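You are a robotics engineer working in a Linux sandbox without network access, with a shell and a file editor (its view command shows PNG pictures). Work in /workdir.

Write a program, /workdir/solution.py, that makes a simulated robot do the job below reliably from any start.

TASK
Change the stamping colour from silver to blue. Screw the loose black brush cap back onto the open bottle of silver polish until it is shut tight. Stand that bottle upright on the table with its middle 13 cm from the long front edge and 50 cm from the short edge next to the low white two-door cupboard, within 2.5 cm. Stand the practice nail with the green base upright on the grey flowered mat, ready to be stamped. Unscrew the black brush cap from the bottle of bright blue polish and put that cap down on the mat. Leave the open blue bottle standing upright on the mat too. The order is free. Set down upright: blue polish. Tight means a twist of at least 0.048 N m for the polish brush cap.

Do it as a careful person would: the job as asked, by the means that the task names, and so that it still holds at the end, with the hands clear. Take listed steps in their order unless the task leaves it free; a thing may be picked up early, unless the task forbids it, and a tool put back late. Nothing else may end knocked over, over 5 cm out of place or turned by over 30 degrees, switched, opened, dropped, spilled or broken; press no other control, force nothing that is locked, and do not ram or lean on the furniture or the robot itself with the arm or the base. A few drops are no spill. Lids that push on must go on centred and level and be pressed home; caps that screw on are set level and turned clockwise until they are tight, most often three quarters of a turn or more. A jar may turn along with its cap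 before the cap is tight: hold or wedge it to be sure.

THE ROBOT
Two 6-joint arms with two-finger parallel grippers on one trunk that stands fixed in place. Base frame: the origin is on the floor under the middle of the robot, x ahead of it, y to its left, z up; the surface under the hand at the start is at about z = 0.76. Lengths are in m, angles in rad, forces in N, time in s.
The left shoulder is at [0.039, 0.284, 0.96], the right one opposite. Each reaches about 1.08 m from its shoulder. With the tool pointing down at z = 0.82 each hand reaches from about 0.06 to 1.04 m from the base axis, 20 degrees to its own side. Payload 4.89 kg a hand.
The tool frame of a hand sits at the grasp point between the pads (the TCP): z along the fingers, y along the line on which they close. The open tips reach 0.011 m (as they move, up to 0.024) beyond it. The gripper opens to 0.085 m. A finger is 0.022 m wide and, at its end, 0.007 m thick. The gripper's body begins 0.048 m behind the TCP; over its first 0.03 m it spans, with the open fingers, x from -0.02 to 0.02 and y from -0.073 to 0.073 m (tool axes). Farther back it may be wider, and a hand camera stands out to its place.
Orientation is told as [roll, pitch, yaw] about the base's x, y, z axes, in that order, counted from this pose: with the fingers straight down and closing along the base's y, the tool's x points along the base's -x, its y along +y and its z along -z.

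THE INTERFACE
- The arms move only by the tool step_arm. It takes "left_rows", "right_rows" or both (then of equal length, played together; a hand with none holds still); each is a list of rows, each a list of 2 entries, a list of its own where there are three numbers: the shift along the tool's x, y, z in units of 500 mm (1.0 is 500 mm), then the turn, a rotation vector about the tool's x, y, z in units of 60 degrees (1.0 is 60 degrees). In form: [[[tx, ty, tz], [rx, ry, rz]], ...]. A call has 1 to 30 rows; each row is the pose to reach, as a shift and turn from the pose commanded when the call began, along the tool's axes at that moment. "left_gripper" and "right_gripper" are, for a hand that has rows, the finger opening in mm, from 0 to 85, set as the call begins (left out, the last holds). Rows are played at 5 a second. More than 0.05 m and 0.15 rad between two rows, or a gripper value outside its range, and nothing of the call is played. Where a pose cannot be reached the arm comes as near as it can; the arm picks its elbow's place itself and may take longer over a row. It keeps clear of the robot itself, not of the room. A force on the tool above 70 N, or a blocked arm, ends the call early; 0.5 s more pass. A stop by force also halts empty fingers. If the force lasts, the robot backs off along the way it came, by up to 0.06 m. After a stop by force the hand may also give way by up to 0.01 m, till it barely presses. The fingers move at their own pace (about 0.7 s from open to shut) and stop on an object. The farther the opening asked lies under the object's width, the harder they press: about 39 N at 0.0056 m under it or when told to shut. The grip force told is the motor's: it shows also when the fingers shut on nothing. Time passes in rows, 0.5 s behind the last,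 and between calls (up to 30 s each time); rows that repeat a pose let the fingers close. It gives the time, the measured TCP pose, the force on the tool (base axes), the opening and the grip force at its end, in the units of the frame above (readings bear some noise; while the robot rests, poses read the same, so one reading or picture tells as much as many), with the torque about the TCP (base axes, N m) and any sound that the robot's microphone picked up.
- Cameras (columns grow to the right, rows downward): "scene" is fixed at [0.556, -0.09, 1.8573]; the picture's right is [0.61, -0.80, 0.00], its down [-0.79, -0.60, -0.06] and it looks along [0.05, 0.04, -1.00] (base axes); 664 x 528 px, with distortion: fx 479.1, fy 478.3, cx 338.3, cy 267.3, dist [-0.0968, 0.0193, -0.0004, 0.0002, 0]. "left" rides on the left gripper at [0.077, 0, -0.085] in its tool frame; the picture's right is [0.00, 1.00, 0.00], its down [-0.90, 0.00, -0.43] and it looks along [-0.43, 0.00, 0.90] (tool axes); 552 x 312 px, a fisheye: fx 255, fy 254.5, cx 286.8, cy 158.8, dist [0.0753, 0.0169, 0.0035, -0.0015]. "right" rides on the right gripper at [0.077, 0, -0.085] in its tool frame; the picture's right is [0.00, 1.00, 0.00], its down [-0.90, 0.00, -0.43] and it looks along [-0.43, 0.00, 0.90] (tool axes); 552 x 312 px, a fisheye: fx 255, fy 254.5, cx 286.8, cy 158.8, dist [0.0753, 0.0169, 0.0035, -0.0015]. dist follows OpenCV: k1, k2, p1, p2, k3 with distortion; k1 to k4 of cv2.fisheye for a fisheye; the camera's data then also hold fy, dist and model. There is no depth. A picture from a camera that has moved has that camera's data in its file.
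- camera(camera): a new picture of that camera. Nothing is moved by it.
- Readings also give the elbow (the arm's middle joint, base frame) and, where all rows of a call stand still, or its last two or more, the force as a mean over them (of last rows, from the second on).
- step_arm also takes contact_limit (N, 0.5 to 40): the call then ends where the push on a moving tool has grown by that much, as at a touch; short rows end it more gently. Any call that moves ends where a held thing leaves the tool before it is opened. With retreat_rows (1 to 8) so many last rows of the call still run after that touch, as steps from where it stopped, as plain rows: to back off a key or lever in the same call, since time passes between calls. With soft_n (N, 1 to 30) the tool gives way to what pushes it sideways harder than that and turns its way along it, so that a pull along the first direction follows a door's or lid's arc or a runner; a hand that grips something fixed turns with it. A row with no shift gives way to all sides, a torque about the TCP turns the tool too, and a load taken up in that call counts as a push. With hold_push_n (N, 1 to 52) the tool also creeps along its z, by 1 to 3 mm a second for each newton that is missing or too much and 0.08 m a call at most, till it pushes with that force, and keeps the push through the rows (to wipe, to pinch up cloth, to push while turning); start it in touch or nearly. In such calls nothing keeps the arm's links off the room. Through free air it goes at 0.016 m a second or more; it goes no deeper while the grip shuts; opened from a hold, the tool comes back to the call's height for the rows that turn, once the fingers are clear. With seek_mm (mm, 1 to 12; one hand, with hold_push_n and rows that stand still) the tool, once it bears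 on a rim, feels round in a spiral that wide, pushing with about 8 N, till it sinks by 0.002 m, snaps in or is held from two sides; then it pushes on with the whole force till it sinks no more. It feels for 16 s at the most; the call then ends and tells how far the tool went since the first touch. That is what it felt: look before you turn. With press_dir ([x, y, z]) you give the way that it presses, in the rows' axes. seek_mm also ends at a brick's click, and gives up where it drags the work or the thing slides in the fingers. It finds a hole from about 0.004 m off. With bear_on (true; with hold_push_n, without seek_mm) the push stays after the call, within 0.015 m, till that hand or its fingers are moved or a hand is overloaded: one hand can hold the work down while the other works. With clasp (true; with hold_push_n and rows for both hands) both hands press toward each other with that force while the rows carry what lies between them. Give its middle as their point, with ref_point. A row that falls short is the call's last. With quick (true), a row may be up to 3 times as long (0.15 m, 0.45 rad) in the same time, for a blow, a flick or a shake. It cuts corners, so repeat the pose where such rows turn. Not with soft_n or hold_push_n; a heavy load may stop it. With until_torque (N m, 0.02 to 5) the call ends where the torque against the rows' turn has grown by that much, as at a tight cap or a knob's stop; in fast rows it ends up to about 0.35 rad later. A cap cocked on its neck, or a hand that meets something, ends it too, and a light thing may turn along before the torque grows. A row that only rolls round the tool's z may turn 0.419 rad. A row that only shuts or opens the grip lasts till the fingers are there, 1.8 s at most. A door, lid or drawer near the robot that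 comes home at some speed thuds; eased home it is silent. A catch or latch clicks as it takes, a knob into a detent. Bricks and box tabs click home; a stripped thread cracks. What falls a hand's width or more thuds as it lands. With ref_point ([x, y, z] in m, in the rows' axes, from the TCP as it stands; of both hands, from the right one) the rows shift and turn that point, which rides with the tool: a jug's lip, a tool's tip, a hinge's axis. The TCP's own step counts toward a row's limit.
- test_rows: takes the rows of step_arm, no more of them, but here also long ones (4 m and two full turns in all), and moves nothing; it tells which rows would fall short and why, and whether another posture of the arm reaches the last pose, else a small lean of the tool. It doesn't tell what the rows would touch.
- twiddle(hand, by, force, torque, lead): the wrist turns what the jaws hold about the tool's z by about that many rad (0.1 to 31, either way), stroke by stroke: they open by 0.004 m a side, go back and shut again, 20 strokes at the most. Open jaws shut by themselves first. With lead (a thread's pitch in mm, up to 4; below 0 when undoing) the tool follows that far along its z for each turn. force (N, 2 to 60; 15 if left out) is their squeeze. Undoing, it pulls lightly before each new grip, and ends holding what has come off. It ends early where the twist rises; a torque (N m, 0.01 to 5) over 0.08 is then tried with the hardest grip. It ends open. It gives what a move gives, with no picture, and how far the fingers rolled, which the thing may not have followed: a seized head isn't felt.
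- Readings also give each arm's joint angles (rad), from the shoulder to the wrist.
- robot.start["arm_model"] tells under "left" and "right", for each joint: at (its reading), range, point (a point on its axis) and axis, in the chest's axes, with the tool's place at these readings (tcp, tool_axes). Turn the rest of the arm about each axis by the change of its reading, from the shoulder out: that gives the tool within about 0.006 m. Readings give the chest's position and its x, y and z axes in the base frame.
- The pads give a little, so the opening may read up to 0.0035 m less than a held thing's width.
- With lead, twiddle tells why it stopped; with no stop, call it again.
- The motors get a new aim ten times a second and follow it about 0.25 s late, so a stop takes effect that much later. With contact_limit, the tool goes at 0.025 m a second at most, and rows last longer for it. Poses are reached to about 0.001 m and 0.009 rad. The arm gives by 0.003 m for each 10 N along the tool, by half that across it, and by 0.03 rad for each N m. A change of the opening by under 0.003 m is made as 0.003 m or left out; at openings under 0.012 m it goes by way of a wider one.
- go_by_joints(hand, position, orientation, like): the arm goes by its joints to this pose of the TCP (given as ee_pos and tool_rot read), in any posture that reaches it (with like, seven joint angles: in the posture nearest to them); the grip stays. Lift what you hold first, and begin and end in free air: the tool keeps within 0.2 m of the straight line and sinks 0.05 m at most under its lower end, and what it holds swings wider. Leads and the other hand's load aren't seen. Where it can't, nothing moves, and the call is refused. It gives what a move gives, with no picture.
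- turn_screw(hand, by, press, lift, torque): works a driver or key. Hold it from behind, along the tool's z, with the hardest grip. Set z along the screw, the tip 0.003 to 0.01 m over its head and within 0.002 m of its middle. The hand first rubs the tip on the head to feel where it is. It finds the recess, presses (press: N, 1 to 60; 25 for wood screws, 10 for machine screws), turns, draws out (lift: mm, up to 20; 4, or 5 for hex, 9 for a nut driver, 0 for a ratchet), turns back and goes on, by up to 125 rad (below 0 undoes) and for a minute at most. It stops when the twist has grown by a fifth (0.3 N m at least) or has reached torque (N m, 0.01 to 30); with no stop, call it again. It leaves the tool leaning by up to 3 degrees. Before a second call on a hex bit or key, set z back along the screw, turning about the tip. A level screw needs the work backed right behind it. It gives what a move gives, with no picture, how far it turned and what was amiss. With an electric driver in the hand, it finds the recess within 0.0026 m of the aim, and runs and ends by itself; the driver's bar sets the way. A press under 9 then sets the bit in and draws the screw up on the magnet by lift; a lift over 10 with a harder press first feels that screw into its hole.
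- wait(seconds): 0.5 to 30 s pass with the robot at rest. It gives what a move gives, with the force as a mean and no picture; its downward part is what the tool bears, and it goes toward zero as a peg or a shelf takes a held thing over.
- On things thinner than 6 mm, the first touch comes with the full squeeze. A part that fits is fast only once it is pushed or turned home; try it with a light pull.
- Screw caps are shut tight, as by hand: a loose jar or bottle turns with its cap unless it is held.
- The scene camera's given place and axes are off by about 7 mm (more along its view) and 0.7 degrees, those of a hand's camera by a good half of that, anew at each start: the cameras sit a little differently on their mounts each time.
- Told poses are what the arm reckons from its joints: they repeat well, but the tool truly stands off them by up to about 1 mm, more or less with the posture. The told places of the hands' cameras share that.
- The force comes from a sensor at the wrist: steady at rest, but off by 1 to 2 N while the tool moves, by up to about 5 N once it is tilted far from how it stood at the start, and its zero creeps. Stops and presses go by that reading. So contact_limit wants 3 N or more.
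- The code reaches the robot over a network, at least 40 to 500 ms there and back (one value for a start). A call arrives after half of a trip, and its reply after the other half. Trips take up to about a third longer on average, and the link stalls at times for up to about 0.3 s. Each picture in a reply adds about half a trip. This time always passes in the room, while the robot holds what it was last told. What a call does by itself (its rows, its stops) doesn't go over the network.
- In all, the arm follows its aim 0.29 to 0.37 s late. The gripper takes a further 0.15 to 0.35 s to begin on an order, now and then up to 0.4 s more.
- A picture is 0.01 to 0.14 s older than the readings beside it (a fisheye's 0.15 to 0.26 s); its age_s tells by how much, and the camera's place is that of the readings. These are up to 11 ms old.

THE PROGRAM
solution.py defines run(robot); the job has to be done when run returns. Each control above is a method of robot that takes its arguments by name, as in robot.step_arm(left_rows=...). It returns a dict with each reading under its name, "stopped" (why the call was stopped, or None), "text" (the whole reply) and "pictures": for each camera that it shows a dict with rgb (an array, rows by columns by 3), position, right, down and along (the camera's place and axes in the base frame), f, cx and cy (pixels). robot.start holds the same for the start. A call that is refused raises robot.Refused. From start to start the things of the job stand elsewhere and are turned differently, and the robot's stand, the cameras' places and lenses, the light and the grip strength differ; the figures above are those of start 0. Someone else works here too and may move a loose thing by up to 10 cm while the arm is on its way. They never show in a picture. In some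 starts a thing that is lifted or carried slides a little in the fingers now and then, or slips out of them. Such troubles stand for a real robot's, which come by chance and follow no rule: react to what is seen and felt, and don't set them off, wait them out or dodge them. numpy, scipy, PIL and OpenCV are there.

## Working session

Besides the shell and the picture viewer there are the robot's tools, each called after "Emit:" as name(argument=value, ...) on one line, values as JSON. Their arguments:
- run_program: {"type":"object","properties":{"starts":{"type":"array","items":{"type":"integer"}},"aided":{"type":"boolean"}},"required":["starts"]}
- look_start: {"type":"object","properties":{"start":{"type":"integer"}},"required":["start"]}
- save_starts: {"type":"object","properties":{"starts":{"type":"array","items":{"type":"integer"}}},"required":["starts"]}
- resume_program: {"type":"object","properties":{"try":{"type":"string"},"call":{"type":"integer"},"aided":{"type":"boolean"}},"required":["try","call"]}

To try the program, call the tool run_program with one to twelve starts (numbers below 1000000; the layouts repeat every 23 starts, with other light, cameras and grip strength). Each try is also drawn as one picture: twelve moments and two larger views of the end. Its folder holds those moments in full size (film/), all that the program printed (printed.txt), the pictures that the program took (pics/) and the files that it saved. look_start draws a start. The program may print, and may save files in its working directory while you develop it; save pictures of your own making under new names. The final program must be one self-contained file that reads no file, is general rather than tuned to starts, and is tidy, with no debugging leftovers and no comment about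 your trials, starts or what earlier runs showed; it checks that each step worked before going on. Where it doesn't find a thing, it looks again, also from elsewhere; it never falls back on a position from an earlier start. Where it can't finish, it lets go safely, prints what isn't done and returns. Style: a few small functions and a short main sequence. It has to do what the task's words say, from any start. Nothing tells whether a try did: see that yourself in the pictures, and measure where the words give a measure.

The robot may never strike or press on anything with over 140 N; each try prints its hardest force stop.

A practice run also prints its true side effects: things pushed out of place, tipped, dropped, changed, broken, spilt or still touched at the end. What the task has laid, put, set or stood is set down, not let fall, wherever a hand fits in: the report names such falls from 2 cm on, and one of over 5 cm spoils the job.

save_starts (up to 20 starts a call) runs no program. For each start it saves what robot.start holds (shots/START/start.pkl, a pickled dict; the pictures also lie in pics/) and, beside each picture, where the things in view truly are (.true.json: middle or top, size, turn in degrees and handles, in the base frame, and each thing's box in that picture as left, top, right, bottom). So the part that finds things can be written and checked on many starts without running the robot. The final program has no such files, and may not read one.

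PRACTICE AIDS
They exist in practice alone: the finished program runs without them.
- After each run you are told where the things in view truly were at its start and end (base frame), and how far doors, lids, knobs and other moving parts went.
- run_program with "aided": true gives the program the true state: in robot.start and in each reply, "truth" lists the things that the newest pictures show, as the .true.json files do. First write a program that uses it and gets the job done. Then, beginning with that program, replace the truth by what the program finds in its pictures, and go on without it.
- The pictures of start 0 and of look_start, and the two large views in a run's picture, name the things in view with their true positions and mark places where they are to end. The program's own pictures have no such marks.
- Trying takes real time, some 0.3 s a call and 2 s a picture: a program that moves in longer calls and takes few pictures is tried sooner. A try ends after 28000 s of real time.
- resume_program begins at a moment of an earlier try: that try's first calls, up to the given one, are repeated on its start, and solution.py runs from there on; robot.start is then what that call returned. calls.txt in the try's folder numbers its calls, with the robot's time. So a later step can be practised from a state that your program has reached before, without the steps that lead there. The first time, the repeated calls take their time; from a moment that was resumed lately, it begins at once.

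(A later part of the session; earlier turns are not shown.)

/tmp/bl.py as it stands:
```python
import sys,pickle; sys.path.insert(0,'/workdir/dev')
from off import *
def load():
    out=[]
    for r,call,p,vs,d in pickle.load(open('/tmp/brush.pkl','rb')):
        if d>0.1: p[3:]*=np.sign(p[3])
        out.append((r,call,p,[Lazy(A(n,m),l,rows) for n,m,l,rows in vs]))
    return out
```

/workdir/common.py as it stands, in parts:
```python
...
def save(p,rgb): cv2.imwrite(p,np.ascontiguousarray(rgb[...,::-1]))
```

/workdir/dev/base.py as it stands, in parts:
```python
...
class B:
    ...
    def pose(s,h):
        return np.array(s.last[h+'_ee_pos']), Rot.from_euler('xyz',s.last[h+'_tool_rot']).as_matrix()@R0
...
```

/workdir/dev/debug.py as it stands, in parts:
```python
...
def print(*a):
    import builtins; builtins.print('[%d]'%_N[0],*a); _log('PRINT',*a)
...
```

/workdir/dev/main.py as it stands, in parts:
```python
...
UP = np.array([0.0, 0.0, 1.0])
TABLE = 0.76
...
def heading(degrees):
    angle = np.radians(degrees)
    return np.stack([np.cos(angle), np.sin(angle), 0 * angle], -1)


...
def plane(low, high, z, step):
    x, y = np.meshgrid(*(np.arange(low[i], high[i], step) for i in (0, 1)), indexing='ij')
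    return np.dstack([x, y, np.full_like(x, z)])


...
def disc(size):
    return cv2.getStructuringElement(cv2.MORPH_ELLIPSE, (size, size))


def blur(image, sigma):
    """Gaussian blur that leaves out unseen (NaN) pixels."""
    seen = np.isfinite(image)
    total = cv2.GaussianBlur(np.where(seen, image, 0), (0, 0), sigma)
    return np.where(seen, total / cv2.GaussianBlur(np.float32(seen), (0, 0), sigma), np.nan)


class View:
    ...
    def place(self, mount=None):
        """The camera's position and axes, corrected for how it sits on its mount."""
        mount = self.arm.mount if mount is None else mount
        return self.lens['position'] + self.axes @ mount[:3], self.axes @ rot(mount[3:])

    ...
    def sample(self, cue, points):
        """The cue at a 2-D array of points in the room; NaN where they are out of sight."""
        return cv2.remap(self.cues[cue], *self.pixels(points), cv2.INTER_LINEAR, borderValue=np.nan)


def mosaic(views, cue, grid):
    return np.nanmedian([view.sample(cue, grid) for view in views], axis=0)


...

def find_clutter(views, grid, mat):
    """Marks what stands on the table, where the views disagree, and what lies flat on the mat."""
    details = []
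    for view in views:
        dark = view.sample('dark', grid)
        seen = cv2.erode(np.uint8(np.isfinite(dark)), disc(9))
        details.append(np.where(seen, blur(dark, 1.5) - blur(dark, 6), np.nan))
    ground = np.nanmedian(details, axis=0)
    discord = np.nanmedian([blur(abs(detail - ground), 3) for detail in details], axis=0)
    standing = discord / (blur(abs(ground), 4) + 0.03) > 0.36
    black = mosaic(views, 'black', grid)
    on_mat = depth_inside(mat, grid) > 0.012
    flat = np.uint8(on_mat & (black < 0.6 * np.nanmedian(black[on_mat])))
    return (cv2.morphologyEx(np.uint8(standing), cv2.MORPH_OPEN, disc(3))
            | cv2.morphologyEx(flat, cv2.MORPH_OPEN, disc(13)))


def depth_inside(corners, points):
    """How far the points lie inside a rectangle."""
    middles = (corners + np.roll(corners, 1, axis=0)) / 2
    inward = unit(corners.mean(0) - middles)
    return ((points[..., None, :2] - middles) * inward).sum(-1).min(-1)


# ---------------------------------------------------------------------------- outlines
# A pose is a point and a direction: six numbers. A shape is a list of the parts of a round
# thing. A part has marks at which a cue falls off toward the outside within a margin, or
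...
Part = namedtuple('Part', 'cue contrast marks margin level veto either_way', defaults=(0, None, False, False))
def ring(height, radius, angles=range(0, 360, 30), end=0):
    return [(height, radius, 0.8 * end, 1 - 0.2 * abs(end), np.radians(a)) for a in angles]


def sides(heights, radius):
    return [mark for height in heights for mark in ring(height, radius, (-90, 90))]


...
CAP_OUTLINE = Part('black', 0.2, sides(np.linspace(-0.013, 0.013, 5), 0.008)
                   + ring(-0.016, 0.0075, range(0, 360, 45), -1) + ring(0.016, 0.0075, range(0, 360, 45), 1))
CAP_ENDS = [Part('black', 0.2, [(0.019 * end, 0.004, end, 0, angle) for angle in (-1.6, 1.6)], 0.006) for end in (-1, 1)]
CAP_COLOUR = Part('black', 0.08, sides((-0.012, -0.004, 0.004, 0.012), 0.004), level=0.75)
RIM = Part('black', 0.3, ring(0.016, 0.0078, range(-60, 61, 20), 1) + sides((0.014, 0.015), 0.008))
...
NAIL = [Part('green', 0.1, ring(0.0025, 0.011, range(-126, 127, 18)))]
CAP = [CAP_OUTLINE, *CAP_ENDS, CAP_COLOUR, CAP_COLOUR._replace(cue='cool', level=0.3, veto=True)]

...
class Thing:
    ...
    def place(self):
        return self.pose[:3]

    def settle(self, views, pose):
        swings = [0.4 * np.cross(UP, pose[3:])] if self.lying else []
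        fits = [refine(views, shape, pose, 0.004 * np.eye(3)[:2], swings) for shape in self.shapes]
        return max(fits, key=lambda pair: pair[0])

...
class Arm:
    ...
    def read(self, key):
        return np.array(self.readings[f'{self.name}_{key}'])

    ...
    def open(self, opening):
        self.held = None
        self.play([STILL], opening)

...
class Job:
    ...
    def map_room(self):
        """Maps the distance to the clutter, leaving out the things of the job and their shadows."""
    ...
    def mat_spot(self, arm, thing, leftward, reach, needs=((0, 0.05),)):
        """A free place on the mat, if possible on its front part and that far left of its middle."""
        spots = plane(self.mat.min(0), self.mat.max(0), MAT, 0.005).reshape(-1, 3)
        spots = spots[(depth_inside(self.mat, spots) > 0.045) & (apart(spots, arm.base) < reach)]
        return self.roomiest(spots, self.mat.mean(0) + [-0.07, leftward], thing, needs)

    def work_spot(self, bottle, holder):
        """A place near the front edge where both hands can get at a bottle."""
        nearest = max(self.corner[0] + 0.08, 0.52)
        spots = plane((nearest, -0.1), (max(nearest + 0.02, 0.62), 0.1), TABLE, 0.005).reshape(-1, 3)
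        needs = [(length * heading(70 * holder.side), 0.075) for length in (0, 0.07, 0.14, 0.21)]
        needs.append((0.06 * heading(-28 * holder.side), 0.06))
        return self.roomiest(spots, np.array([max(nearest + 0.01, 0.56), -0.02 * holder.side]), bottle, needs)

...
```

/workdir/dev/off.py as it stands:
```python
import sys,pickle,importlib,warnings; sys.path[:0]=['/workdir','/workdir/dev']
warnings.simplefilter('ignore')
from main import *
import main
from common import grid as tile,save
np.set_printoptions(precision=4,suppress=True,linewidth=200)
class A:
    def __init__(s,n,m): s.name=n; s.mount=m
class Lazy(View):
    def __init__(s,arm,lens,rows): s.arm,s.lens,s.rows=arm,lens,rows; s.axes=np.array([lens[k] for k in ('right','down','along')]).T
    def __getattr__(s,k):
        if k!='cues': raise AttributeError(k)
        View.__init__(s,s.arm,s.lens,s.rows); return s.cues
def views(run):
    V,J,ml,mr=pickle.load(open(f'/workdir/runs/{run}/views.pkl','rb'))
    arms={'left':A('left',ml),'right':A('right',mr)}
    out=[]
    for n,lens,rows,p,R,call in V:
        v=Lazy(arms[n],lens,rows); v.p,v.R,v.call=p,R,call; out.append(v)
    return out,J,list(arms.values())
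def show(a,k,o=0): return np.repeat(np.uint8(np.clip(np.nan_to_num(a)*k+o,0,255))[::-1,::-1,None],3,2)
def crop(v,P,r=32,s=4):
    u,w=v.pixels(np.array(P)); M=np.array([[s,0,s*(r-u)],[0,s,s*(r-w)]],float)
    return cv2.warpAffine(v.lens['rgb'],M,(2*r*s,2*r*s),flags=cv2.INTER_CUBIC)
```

View /workdir/view/a.png

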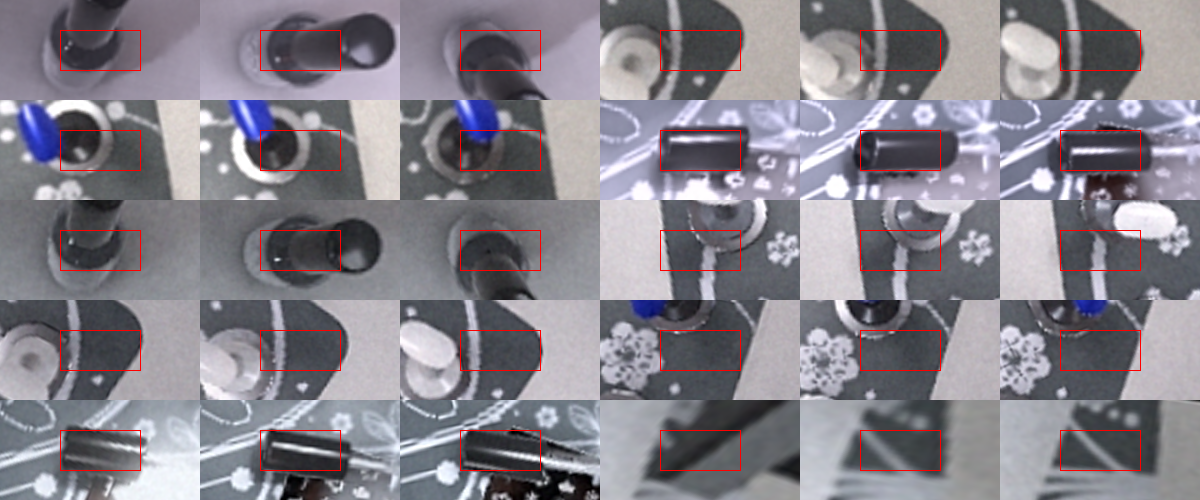

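```bash
cd /workdir && cat > /tmp/k2.py <<'E'
import sys,re; sys.path.insert(0,'/tmp')
from bl import *
hs=np.linspace(-0.013,0.013,7)
def side(a,cue,c,ew,mg=0): return Part(cue,c,[m for h in hs for m in ring(h,0.008,(a,))],margin=mg,either_way=ew)
veto=CAP[-1]
sh={'old':CAP,
 'v1':[CAP_OUTLINE,*CAP_ENDS,CAP_COLOUR,veto]+[side(a,'black',.1,False) for a in (-90,90)],
 'v2':[CAP_OUTLINE,*CAP_ENDS,CAP_COLOUR,veto]+[side(a,'dark',.05,True) for a in (-90,90)],
 'v3':[CAP_OUTLINE,*CAP_ENDS,CAP_COLOUR,veto,Part('dark',.05,sides(hs,.008),either_way=True)],
 'v4':[CAP_OUTLINE,*CAP_ENDS,CAP_COLOUR,veto,Part('dark',.1,sides(hs,.008))]}
def ev(vs,p): return [Thing('c',[s],None,True).settle(vs,p)[0] for s in sh.values()]
print(list(sh))
if sys.argv[1]=='n':
  for r,p,vs in pickle.load(open('/tmp/capneg.pkl','rb')):
    print('neg',r,p[:2],np.round(ev([Lazy(A(n,m),l,rows) for n,m,l,rows in vs],p),2),flush=True)
else:
  R=[]
  for r,call,p,vs in load():
    x=ev(vs,p); R.append(x)
    if min(x)<0.5: print(r,call,np.round(x,2),flush=True)
  print(np.percentile(R,[0,10,50],axis=0).round(2))
E
(timeout 570 python /tmp/k2.py n > /tmp/g.txt &  timeout 570 python /tmp/k2.py p > /tmp/f_wide.txt; wait); cat /tmp/g.txt /tmp/f_wide.txt
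```

```text
['old', 'v1', 'v2', 'v3', 'v4']
neg 022_start19 [ 0.9339 -0.3088] [0.36 0.32 0.18 0.21 0.32]
neg 022_start19 [1.0604 0.1239] [0.25 0.24 0.05 0.09 0.25]
neg 022_start19 [0.8163 0.0849] [0.31 0.29 0.26 0.27 0.29]
neg 022_start19 [0.8227 0.1424] [0.48 0.35 0.12 0.21 0.39]
neg 022_start19 [0.8939 0.1384] [0.41 0.36 0.24 0.27 0.37]
neg 022_start19 [ 0.9285 -0.0703] [0.61 0.58 0.57 0.59 0.6 ]
neg 022_start4 [ 0.8321 -0.3592] [0.36 0.33 0.16 0.18 0.33]
neg 022_start4 [0.9455 0.0923] [ 0.24  0.18 -0.    0.02  0.19]
neg 022_start4 [0.7212 0.0302] [0.35 0.32 0.06 0.13 0.31]
neg 022_start4 [0.7212 0.091 ] [ 0.48  0.36 -0.    0.19  0.38]
neg 022_start4 [0.7827 0.0929] [0.37 0.18 0.17 0.21 0.32]
neg 022_start4 [ 0.8275 -0.1223] [0.51 0.47 0.48 0.49 0.51]
neg w [ 1.01   -0.1528] [0.53 0.5  0.27 0.42 0.51]
['old', 'v1', 'v2', 'v3', 'v4']
019_start10 71 [0.49 0.5  0.49 0.48 0.5 ]
019_start12 105 [0.5  0.51 0.48 0.5  0.5 ]
[[0.49 0.5  0.48 0.48 0.5 ]
 [0.6  0.59 0.57 0.58 0.59]
 [0.69 0.7  0.68 0.68 0.69]]
```

```bash
cd /workdir && python - <<'E'
p='dev/main.py'; s=open(p).read()
def rep(a,b):
    global s
    assert s.count(a)==1,(s.count(a),a)
    s=s.replace(a,b)
rep("""CAP_COLOUR = Part(""","""CAP_SIDES = [Part('dark', 0.05, [(height, 0.008, 0, 1, angle) for height in np.linspace(-0.013, 0.013, 7)], either_way=True)
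             for angle in (-1.57, 1.57)]
CAP_COLOUR = Part(""")
rep("CAP = [CAP_OUTLINE, *CAP_ENDS, CAP_COLOUR,","CAP = [CAP_OUTLINE, *CAP_ENDS, *CAP_SIDES, CAP_COLOUR,")
open(p,'w').write(s)
E
cat > /tmp/c.py <<'E'
import sys; sys.path.insert(0,'/workdir/dev')
from off import *
ims=[]
TR=[(-0.115,0.115),(-0.108,0.17),(-0.048,0.175),(-0.098,0.255),(-0.093,0.315),(-0.026,0.318),(0.022,0.165),(-0.023,-0.26),(-0.019,-0.021)]
for r in sys.argv[1:]:
    V,J,arms=views(r); views_=V[:17]; mat=J['mat']; M=mat.mean(0)
    grid=plane(M-[.2,.32],M+[.17,.37],TABLE,0.002)[:180,:340]
    details = []
    for view in views_:
        dark = view.sample('dark', grid)
        seen = cv2.erode(np.uint8(np.isfinite(dark)), disc(9))
        details.append(np.where(seen, blur(dark, 1.5) - blur(dark, 6), np.nan))
    ground = np.nanmedian(details, axis=0)
    sc=blur(abs(ground), 4) + 0.03
    D=[blur(abs(detail - ground), 3)/sc for detail in details]
    def hull(h,q):
        out=[]
        for v,d in zip(views_,D):
            c=v.place()[0]; g=c+(grid+h*UP-c)*(c[2]-TABLE)/(c[2]-TABLE-h)
            ij=np.float32((g-grid[0,0])[...,:2]/0.002)
            out.append(cv2.remap(np.float32(d),ij[...,1],ij[...,0],cv2.INTER_LINEAR,borderValue=np.nan))
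        return np.nanpercentile(out,q,axis=0) if q!=50 else np.nanmedian(out,axis=0)
    base=show(-mosaic(views_,'dark',grid),150,200)
    for q,th in ((hull(0,50),.36),(hull(0.027,50),.36),(hull(0.027,50),.45)):
        im=base.copy(); m=cv2.morphologyEx(np.uint8(q>th), cv2.MORPH_OPEN, disc(3))[::-1,::-1]>0
        im[m,0]=255; im[m,1]//=2
        for t in TR:
            i,j=(M+t-grid[0,0,:2])/0.002; cv2.circle(im,(int(339-j),int(179-i)),7,(0,160,0),1)
        ims.append(cv2.resize(im,(476,252)))
save('/workdir/view/a.png',tile(ims,3))
E
timeout 400 python /tmp/c.py 021_start19 021_start17 019_start10 019_start15 021_start22
```

```text
(no output)
```

View /workdir/view/a.png

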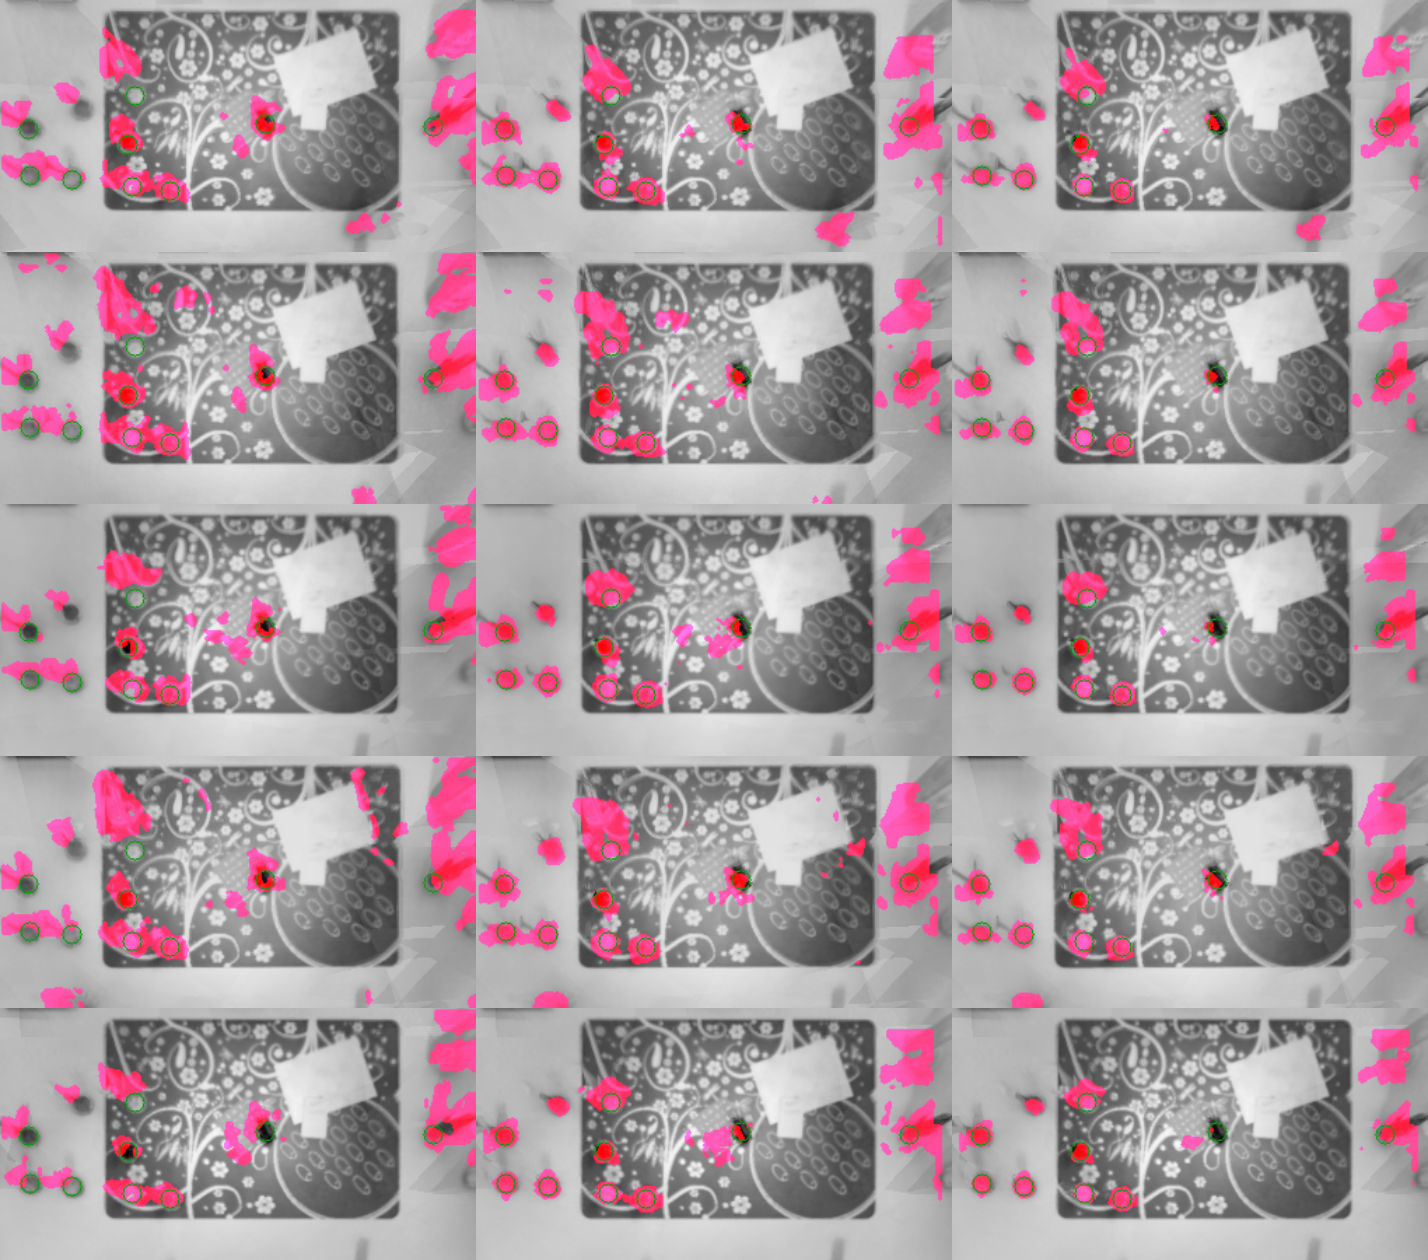

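```bash
cd /workdir && python - <<'E'
p='dev/main.py'; s=open(p).read()
a=s.index("def find_clutter("); b=s.index("def depth_inside(")
s=s[:a]+'''def find_clutter(views, grid, mat):
    """Marks what stands on the table, hiding the ground from most views, and what lies flat on the mat."""
    details = []
    for view in views:
        dark = view.sample('dark', grid)
        seen = cv2.erode(np.uint8(np.isfinite(dark)), disc(9))
        details.append(np.where(seen, blur(dark, 1.5) - blur(dark, 6), np.nan))
    ground = np.nanmedian(details, axis=0)
    hidden = [blur(abs(detail - ground), 3) / (blur(abs(ground), 4) + 0.03) for detail in details]

    def behind(view, image, height):
        eye = view.place()[0]
        points = grid + (grid - eye) * height / (eye[2] - TABLE - height)
        cells = np.float32((points - grid[0, 0]) / (grid[1, 0, 0] - grid[0, 0, 0]))
        return cv2.remap(image, cells[..., 1], cells[..., 0], cv2.INTER_LINEAR, borderValue=np.nan)

    standing = np.any([np.nanmedian([behind(*pair, height) for pair in zip(views, hidden)], axis=0) > 0.45
                       for height in (0.025, 0.04)], axis=0)
    black = mosaic(views, 'black', grid)
    on_mat = depth_inside(mat, grid) > 0.012
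    flat = np.uint8(on_mat & (black < 0.6 * np.nanmedian(black[on_mat])))
    return (cv2.morphologyEx(np.uint8(standing), cv2.MORPH_OPEN, disc(4))
            | cv2.morphologyEx(flat, cv2.MORPH_OPEN, disc(13)))


'''+s[b:]
open(p,'w').write(s)
E
cat > dev/spots.py <<'E'
import sys,os,re; sys.path.insert(0,'/workdir/dev')
from off import *
from common import load
ims=[]
TR=np.array([(-0.115,0.115),(-0.108,0.17),(-0.048,0.175),(0.022,0.165),(-0.023,-0.26),(-0.083,-0.315)])
class B:
    def __init__(s,side): s.side=side; s.base=np.array([0.06,0.42*side,0.96])
    lean_for=Arm.lean_for
for r in sys.argv[1:]:
    V,J,arms=views(r); T=load(int(r.split('start')[1])%23)[1]
    j=Job.__new__(Job); j.views=V[:17]; j.mat=J['mat']; j.corner=J['corner']; j.area=J['area']; M=j.mat.mean(0)
    j.left,j.right=B(1),B(-1)
    mk=lambda n,xy,ly=False: Thing(n,[],None,ly,np.r_[xy[:2],TABLE,heading(25) if ly else UP])
    j.silver,j.blue,j.nail=[mk(n,T[n]['centre']) for n in ('silver stamping polish','blue stamping polish','practice nail on the green stand')]
    j.cap=mk('cap',M+(-.019,-.021),True); j.things=[j.silver,j.blue,j.nail,j.cap]
    j.map_room()
    w1=j.work_spot(j.silver,j.left); j.silver.pose[:2]=M+(-.293,.25); w2=j.work_spot(j.blue,j.right); j.blue.pose[:3]=w2
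    c=j.mat_spot(j.left,j.cap,-0.06,1.0,[(0, 0.045), (0.03 * heading(-20), 0.025), (-0.12 * heading(-20), 0.05)]); j.cap.pose=np.r_[c,heading(-20)]
    b=j.mat_spot(j.right,j.blue,-0.13,0.88); j.blue.pose[:3]=b
    n=j.mat_spot(j.left,j.nail,0.02,0.97)
    print(r,'work',w1[:2].round(2),w2[:2].round(2),*[(k,(p[:2]-M).round(3),'%.3f'%np.hypot(*(TR-(p[:2]-M)).T).min()) for k,p in (('cap',c),('blue',b),('nail',n))],flush=True)
    im=show(-mosaic(j.views,'dark',j.grid),150,200); m=j.free[::-1,::-1]==0; im[m,0]=255; im[m,1]//=2
    H,W=m.shape
    for p in (w1,w2,c,b,n):
        i,k=(p[:2]-j.grid[0,0,:2])/0.002; cv2.circle(im,(int(W-1-k),int(H-1-i)),7,(0,160,0),2)
    ims.append(cv2.resize(im,(435,280)))
save(os.environ.get('O','/workdir/view/a.png'),tile(ims,3))
E
(O=/tmp/a1.png timeout 570 python dev/spots.py 021_start{16,17,18,19,20,21} > /tmp/g.txt &  O=/tmp/a2.png timeout 570 python dev/spots.py 021_start22 019_start{9,10,11,15} 018_start3 > /tmp/f_wide.txt; wait); cat /tmp/g.txt /tmp/f_wide.txt | sed 's/array//g'; python -c "
import cv2,numpy as np; cv2.imwrite('/workdir/view/a.png',np.vstack([cv2.imread('/tmp/a1.png'),cv2.imread('/tmp/a2.png')]))"
```

```text
021_start16 work [ 0.62 -0.02] [0.62 0.02] ('cap', ([-0.077, -0.06 ]), '0.179') ('blue', ([-0.072, -0.145]), '0.125') ('nail', ([-0.092,  0.04 ]), '0.078')
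021_start17 work [ 0.62 -0.02] [0.62 0.02] ('cap', ([-0.078, -0.057]), '0.176') ('blue', ([-0.068, -0.142]), '0.127') ('nail', ([-0.093,  0.048]), '0.070')
021_start18 work [ 0.56 -0.02] [0.56 0.02] ('cap', ([-0.078, -0.058]), '0.178') ('blue', ([-0.068, -0.143]), '0.125') ('nail', ([-0.043,  0.102]), '0.074')
021_start19 work [ 0.62 -0.02] [0.62 0.02] ('cap', ([-0.075, -0.052]), '0.172') ('blue', ([-0.07 , -0.137]), '0.131') ('nail', ([-0.095,  0.043]), '0.075')
021_start20 work [ 0.57 -0.02] [0.57 0.02] ('cap', ([-0.076, -0.058]), '0.178') ('blue', ([-0.071, -0.143]), '0.126') ('nail', ([-0.091,  0.047]), '0.073')
021_start21 work [ 0.57 -0.02] [0.57 0.02] ('cap', ([-0.077, -0.06 ]), '0.179') ('blue', ([-0.072, -0.145]), '0.125') ('nail', ([-0.092,  0.045]), '0.074')
021_start22 work [ 0.56 -0.02] [0.56 0.02] ('cap', ([-0.078, -0.06 ]), '0.179') ('blue', ([-0.068, -0.145]), '0.123') ('nail', ([-0.093,  0.01 ]), '0.107')
019_start9 work [ 0.62 -0.02] [0.62 0.02] ('cap', ([-0.08 , -0.059]), '0.177') ('blue', ([-0.07 , -0.144]), '0.125') ('nail', ([-0.095,  0.046]), '0.072')
019_start10 work [ 0.58 -0.02] [0.58 0.02] ('cap', ([-0.076, -0.062]), '0.181') ('blue', ([-0.071, -0.147]), '0.123') ('nail', ([-0.091,  0.043]), '0.076')
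019_start11 work [ 0.56 -0.02] [0.56 0.02] ('cap', ([-0.072, -0.055]), '0.175') ('blue', ([-0.072, -0.14 ]), '0.130') ('nail', ([-0.092,  0.04 ]), '0.078')
019_start15 work [ 0.62 -0.02] [0.62 0.02] ('cap', ([-0.075, -0.054]), '0.174') ('blue', ([-0.07 , -0.139]), '0.130') ('nail', ([-0.095,  0.056]), '0.063')
018_start3 work [ 0.57 -0.02] [0.57 0.02] ('cap', ([-0.074, -0.057]), '0.177') ('blue', ([-0.069, -0.142]), '0.127') ('nail', ([-0.039,  0.108]), '0.068')
```

View /workdir/view/a.png

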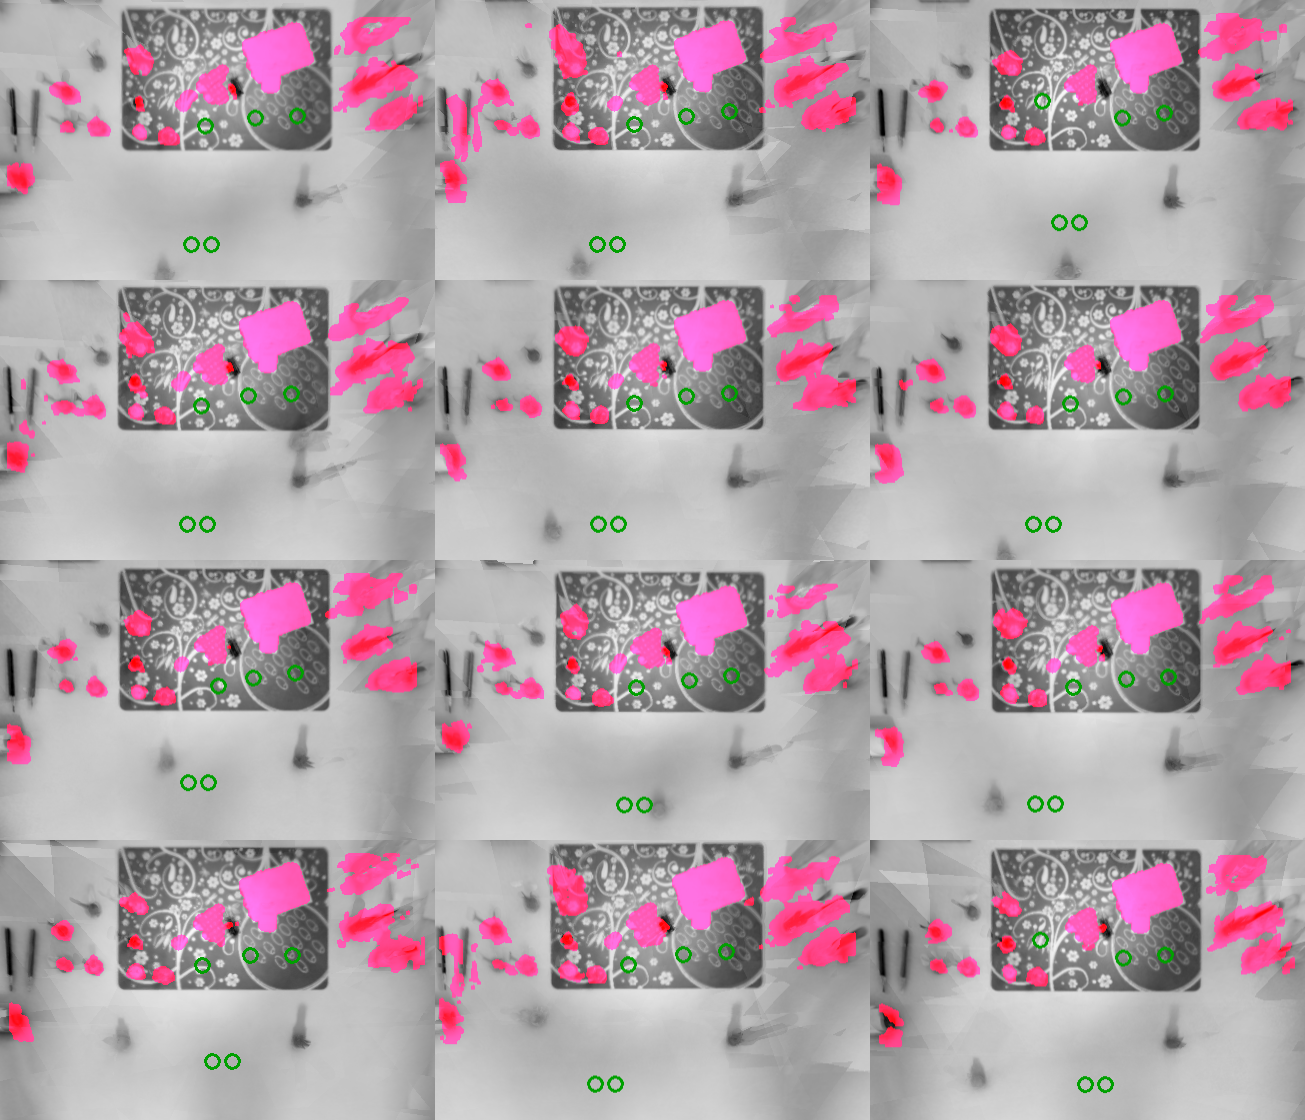

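```bash
cd /workdir && for r in 021_start16 021_start21; do grep -B4 -A12 "slipped" runs/$r/log.txt | grep "play\|search" | cut -c1-150; done; cat dev/main.py dev/debug.py > solution.py
```

```text
[78]   play right None (contact_limit) [ 0.9168 -0.0762  0.7872] yaw 24 F [-0.1 -0.5  1.9] Tz 0.020 w 30.0/0 
[79]   play right 10.500 {} [ 0.9169 -0.0763  0.7877] yaw 24 F [ 0.  -1.5  3.3] Tz 0.060 w 15.5/23 
[82]   play right None {} [ 0.7986 -0.0758  0.879 ] yaw 24 F [-1.1 -1.5  0.6] Tz 0.040 w 9.2/0 stopped in row 2 (right hand): the held thing left the 
[83]   play right 40 {} [ 0.7984 -0.0756  0.8792] yaw 24 F [-0.8 -1.3  0.3] Tz 0.030 w 40.0/0 
[90] search silver bottle v28 n3 0.470 [ 0.6174 -0.0202]  2nd -0.009 [ 0.62 -0.01]
[97] search loose cap v31 n3 0.685 [ 0.8114 -0.0679] az 26 2nd 0.121 [ 0.8  -0.07]
[323]   play left None (contact_limit) [0.9221 0.177  0.7974] yaw -1 F [-0.4  0.5  0.8] Tz 0.010 w 40.0/0 
[324]   play left 7 {} [0.9219 0.1769 0.7975] yaw -1 F [-0.8  1.1  0.5] Tz -0.010 w 11.5/17 
[327]   play left None (contact_limit) [0.8631 0.0107 0.8178] yaw -42 F [-0.5  0.8  2.2] Tz 0.000 w 6.7/0 stopped in row 13 (left hand): the held thin
[328]   play left 40 {} [0.8631 0.0107 0.8178] yaw -42 F [-0.2  1.2  1.1] Tz -0.010 w 40.0/0 
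[335] search green nail v74 n3 0.568 [0.8523 0.0205]  2nd 0.043 [ 0.84 -0.01]
[337]   play left None (contact_limit) [0.852  0.0217 0.8665] yaw -42 F [-0.2  1.2  1.1] Tz 0.000 w 40.0/0 
[339]   play left None (contact_limit) [0.8509 0.021  0.7972] yaw -42 F [0.3 1.2 1.3] Tz -0.020 w 40.0/0 
[340]   play left 7 {} [0.8509 0.0209 0.7973] yaw -42 F [0.1 1.1 1.2] Tz -0.020 w 11.5/19 
[343]   play left None (contact_limit) [0.863  0.0111 0.817 ] yaw -42 F [-0.5  1.2  0.9] Tz -0.020 w 11.5/18 
[344]   play left None (contact_limit) [0.8629 0.0109 0.7971] yaw -42 F [0.  1.  1.6] Tz 0.000 w 11.5/19 TOUCH
```

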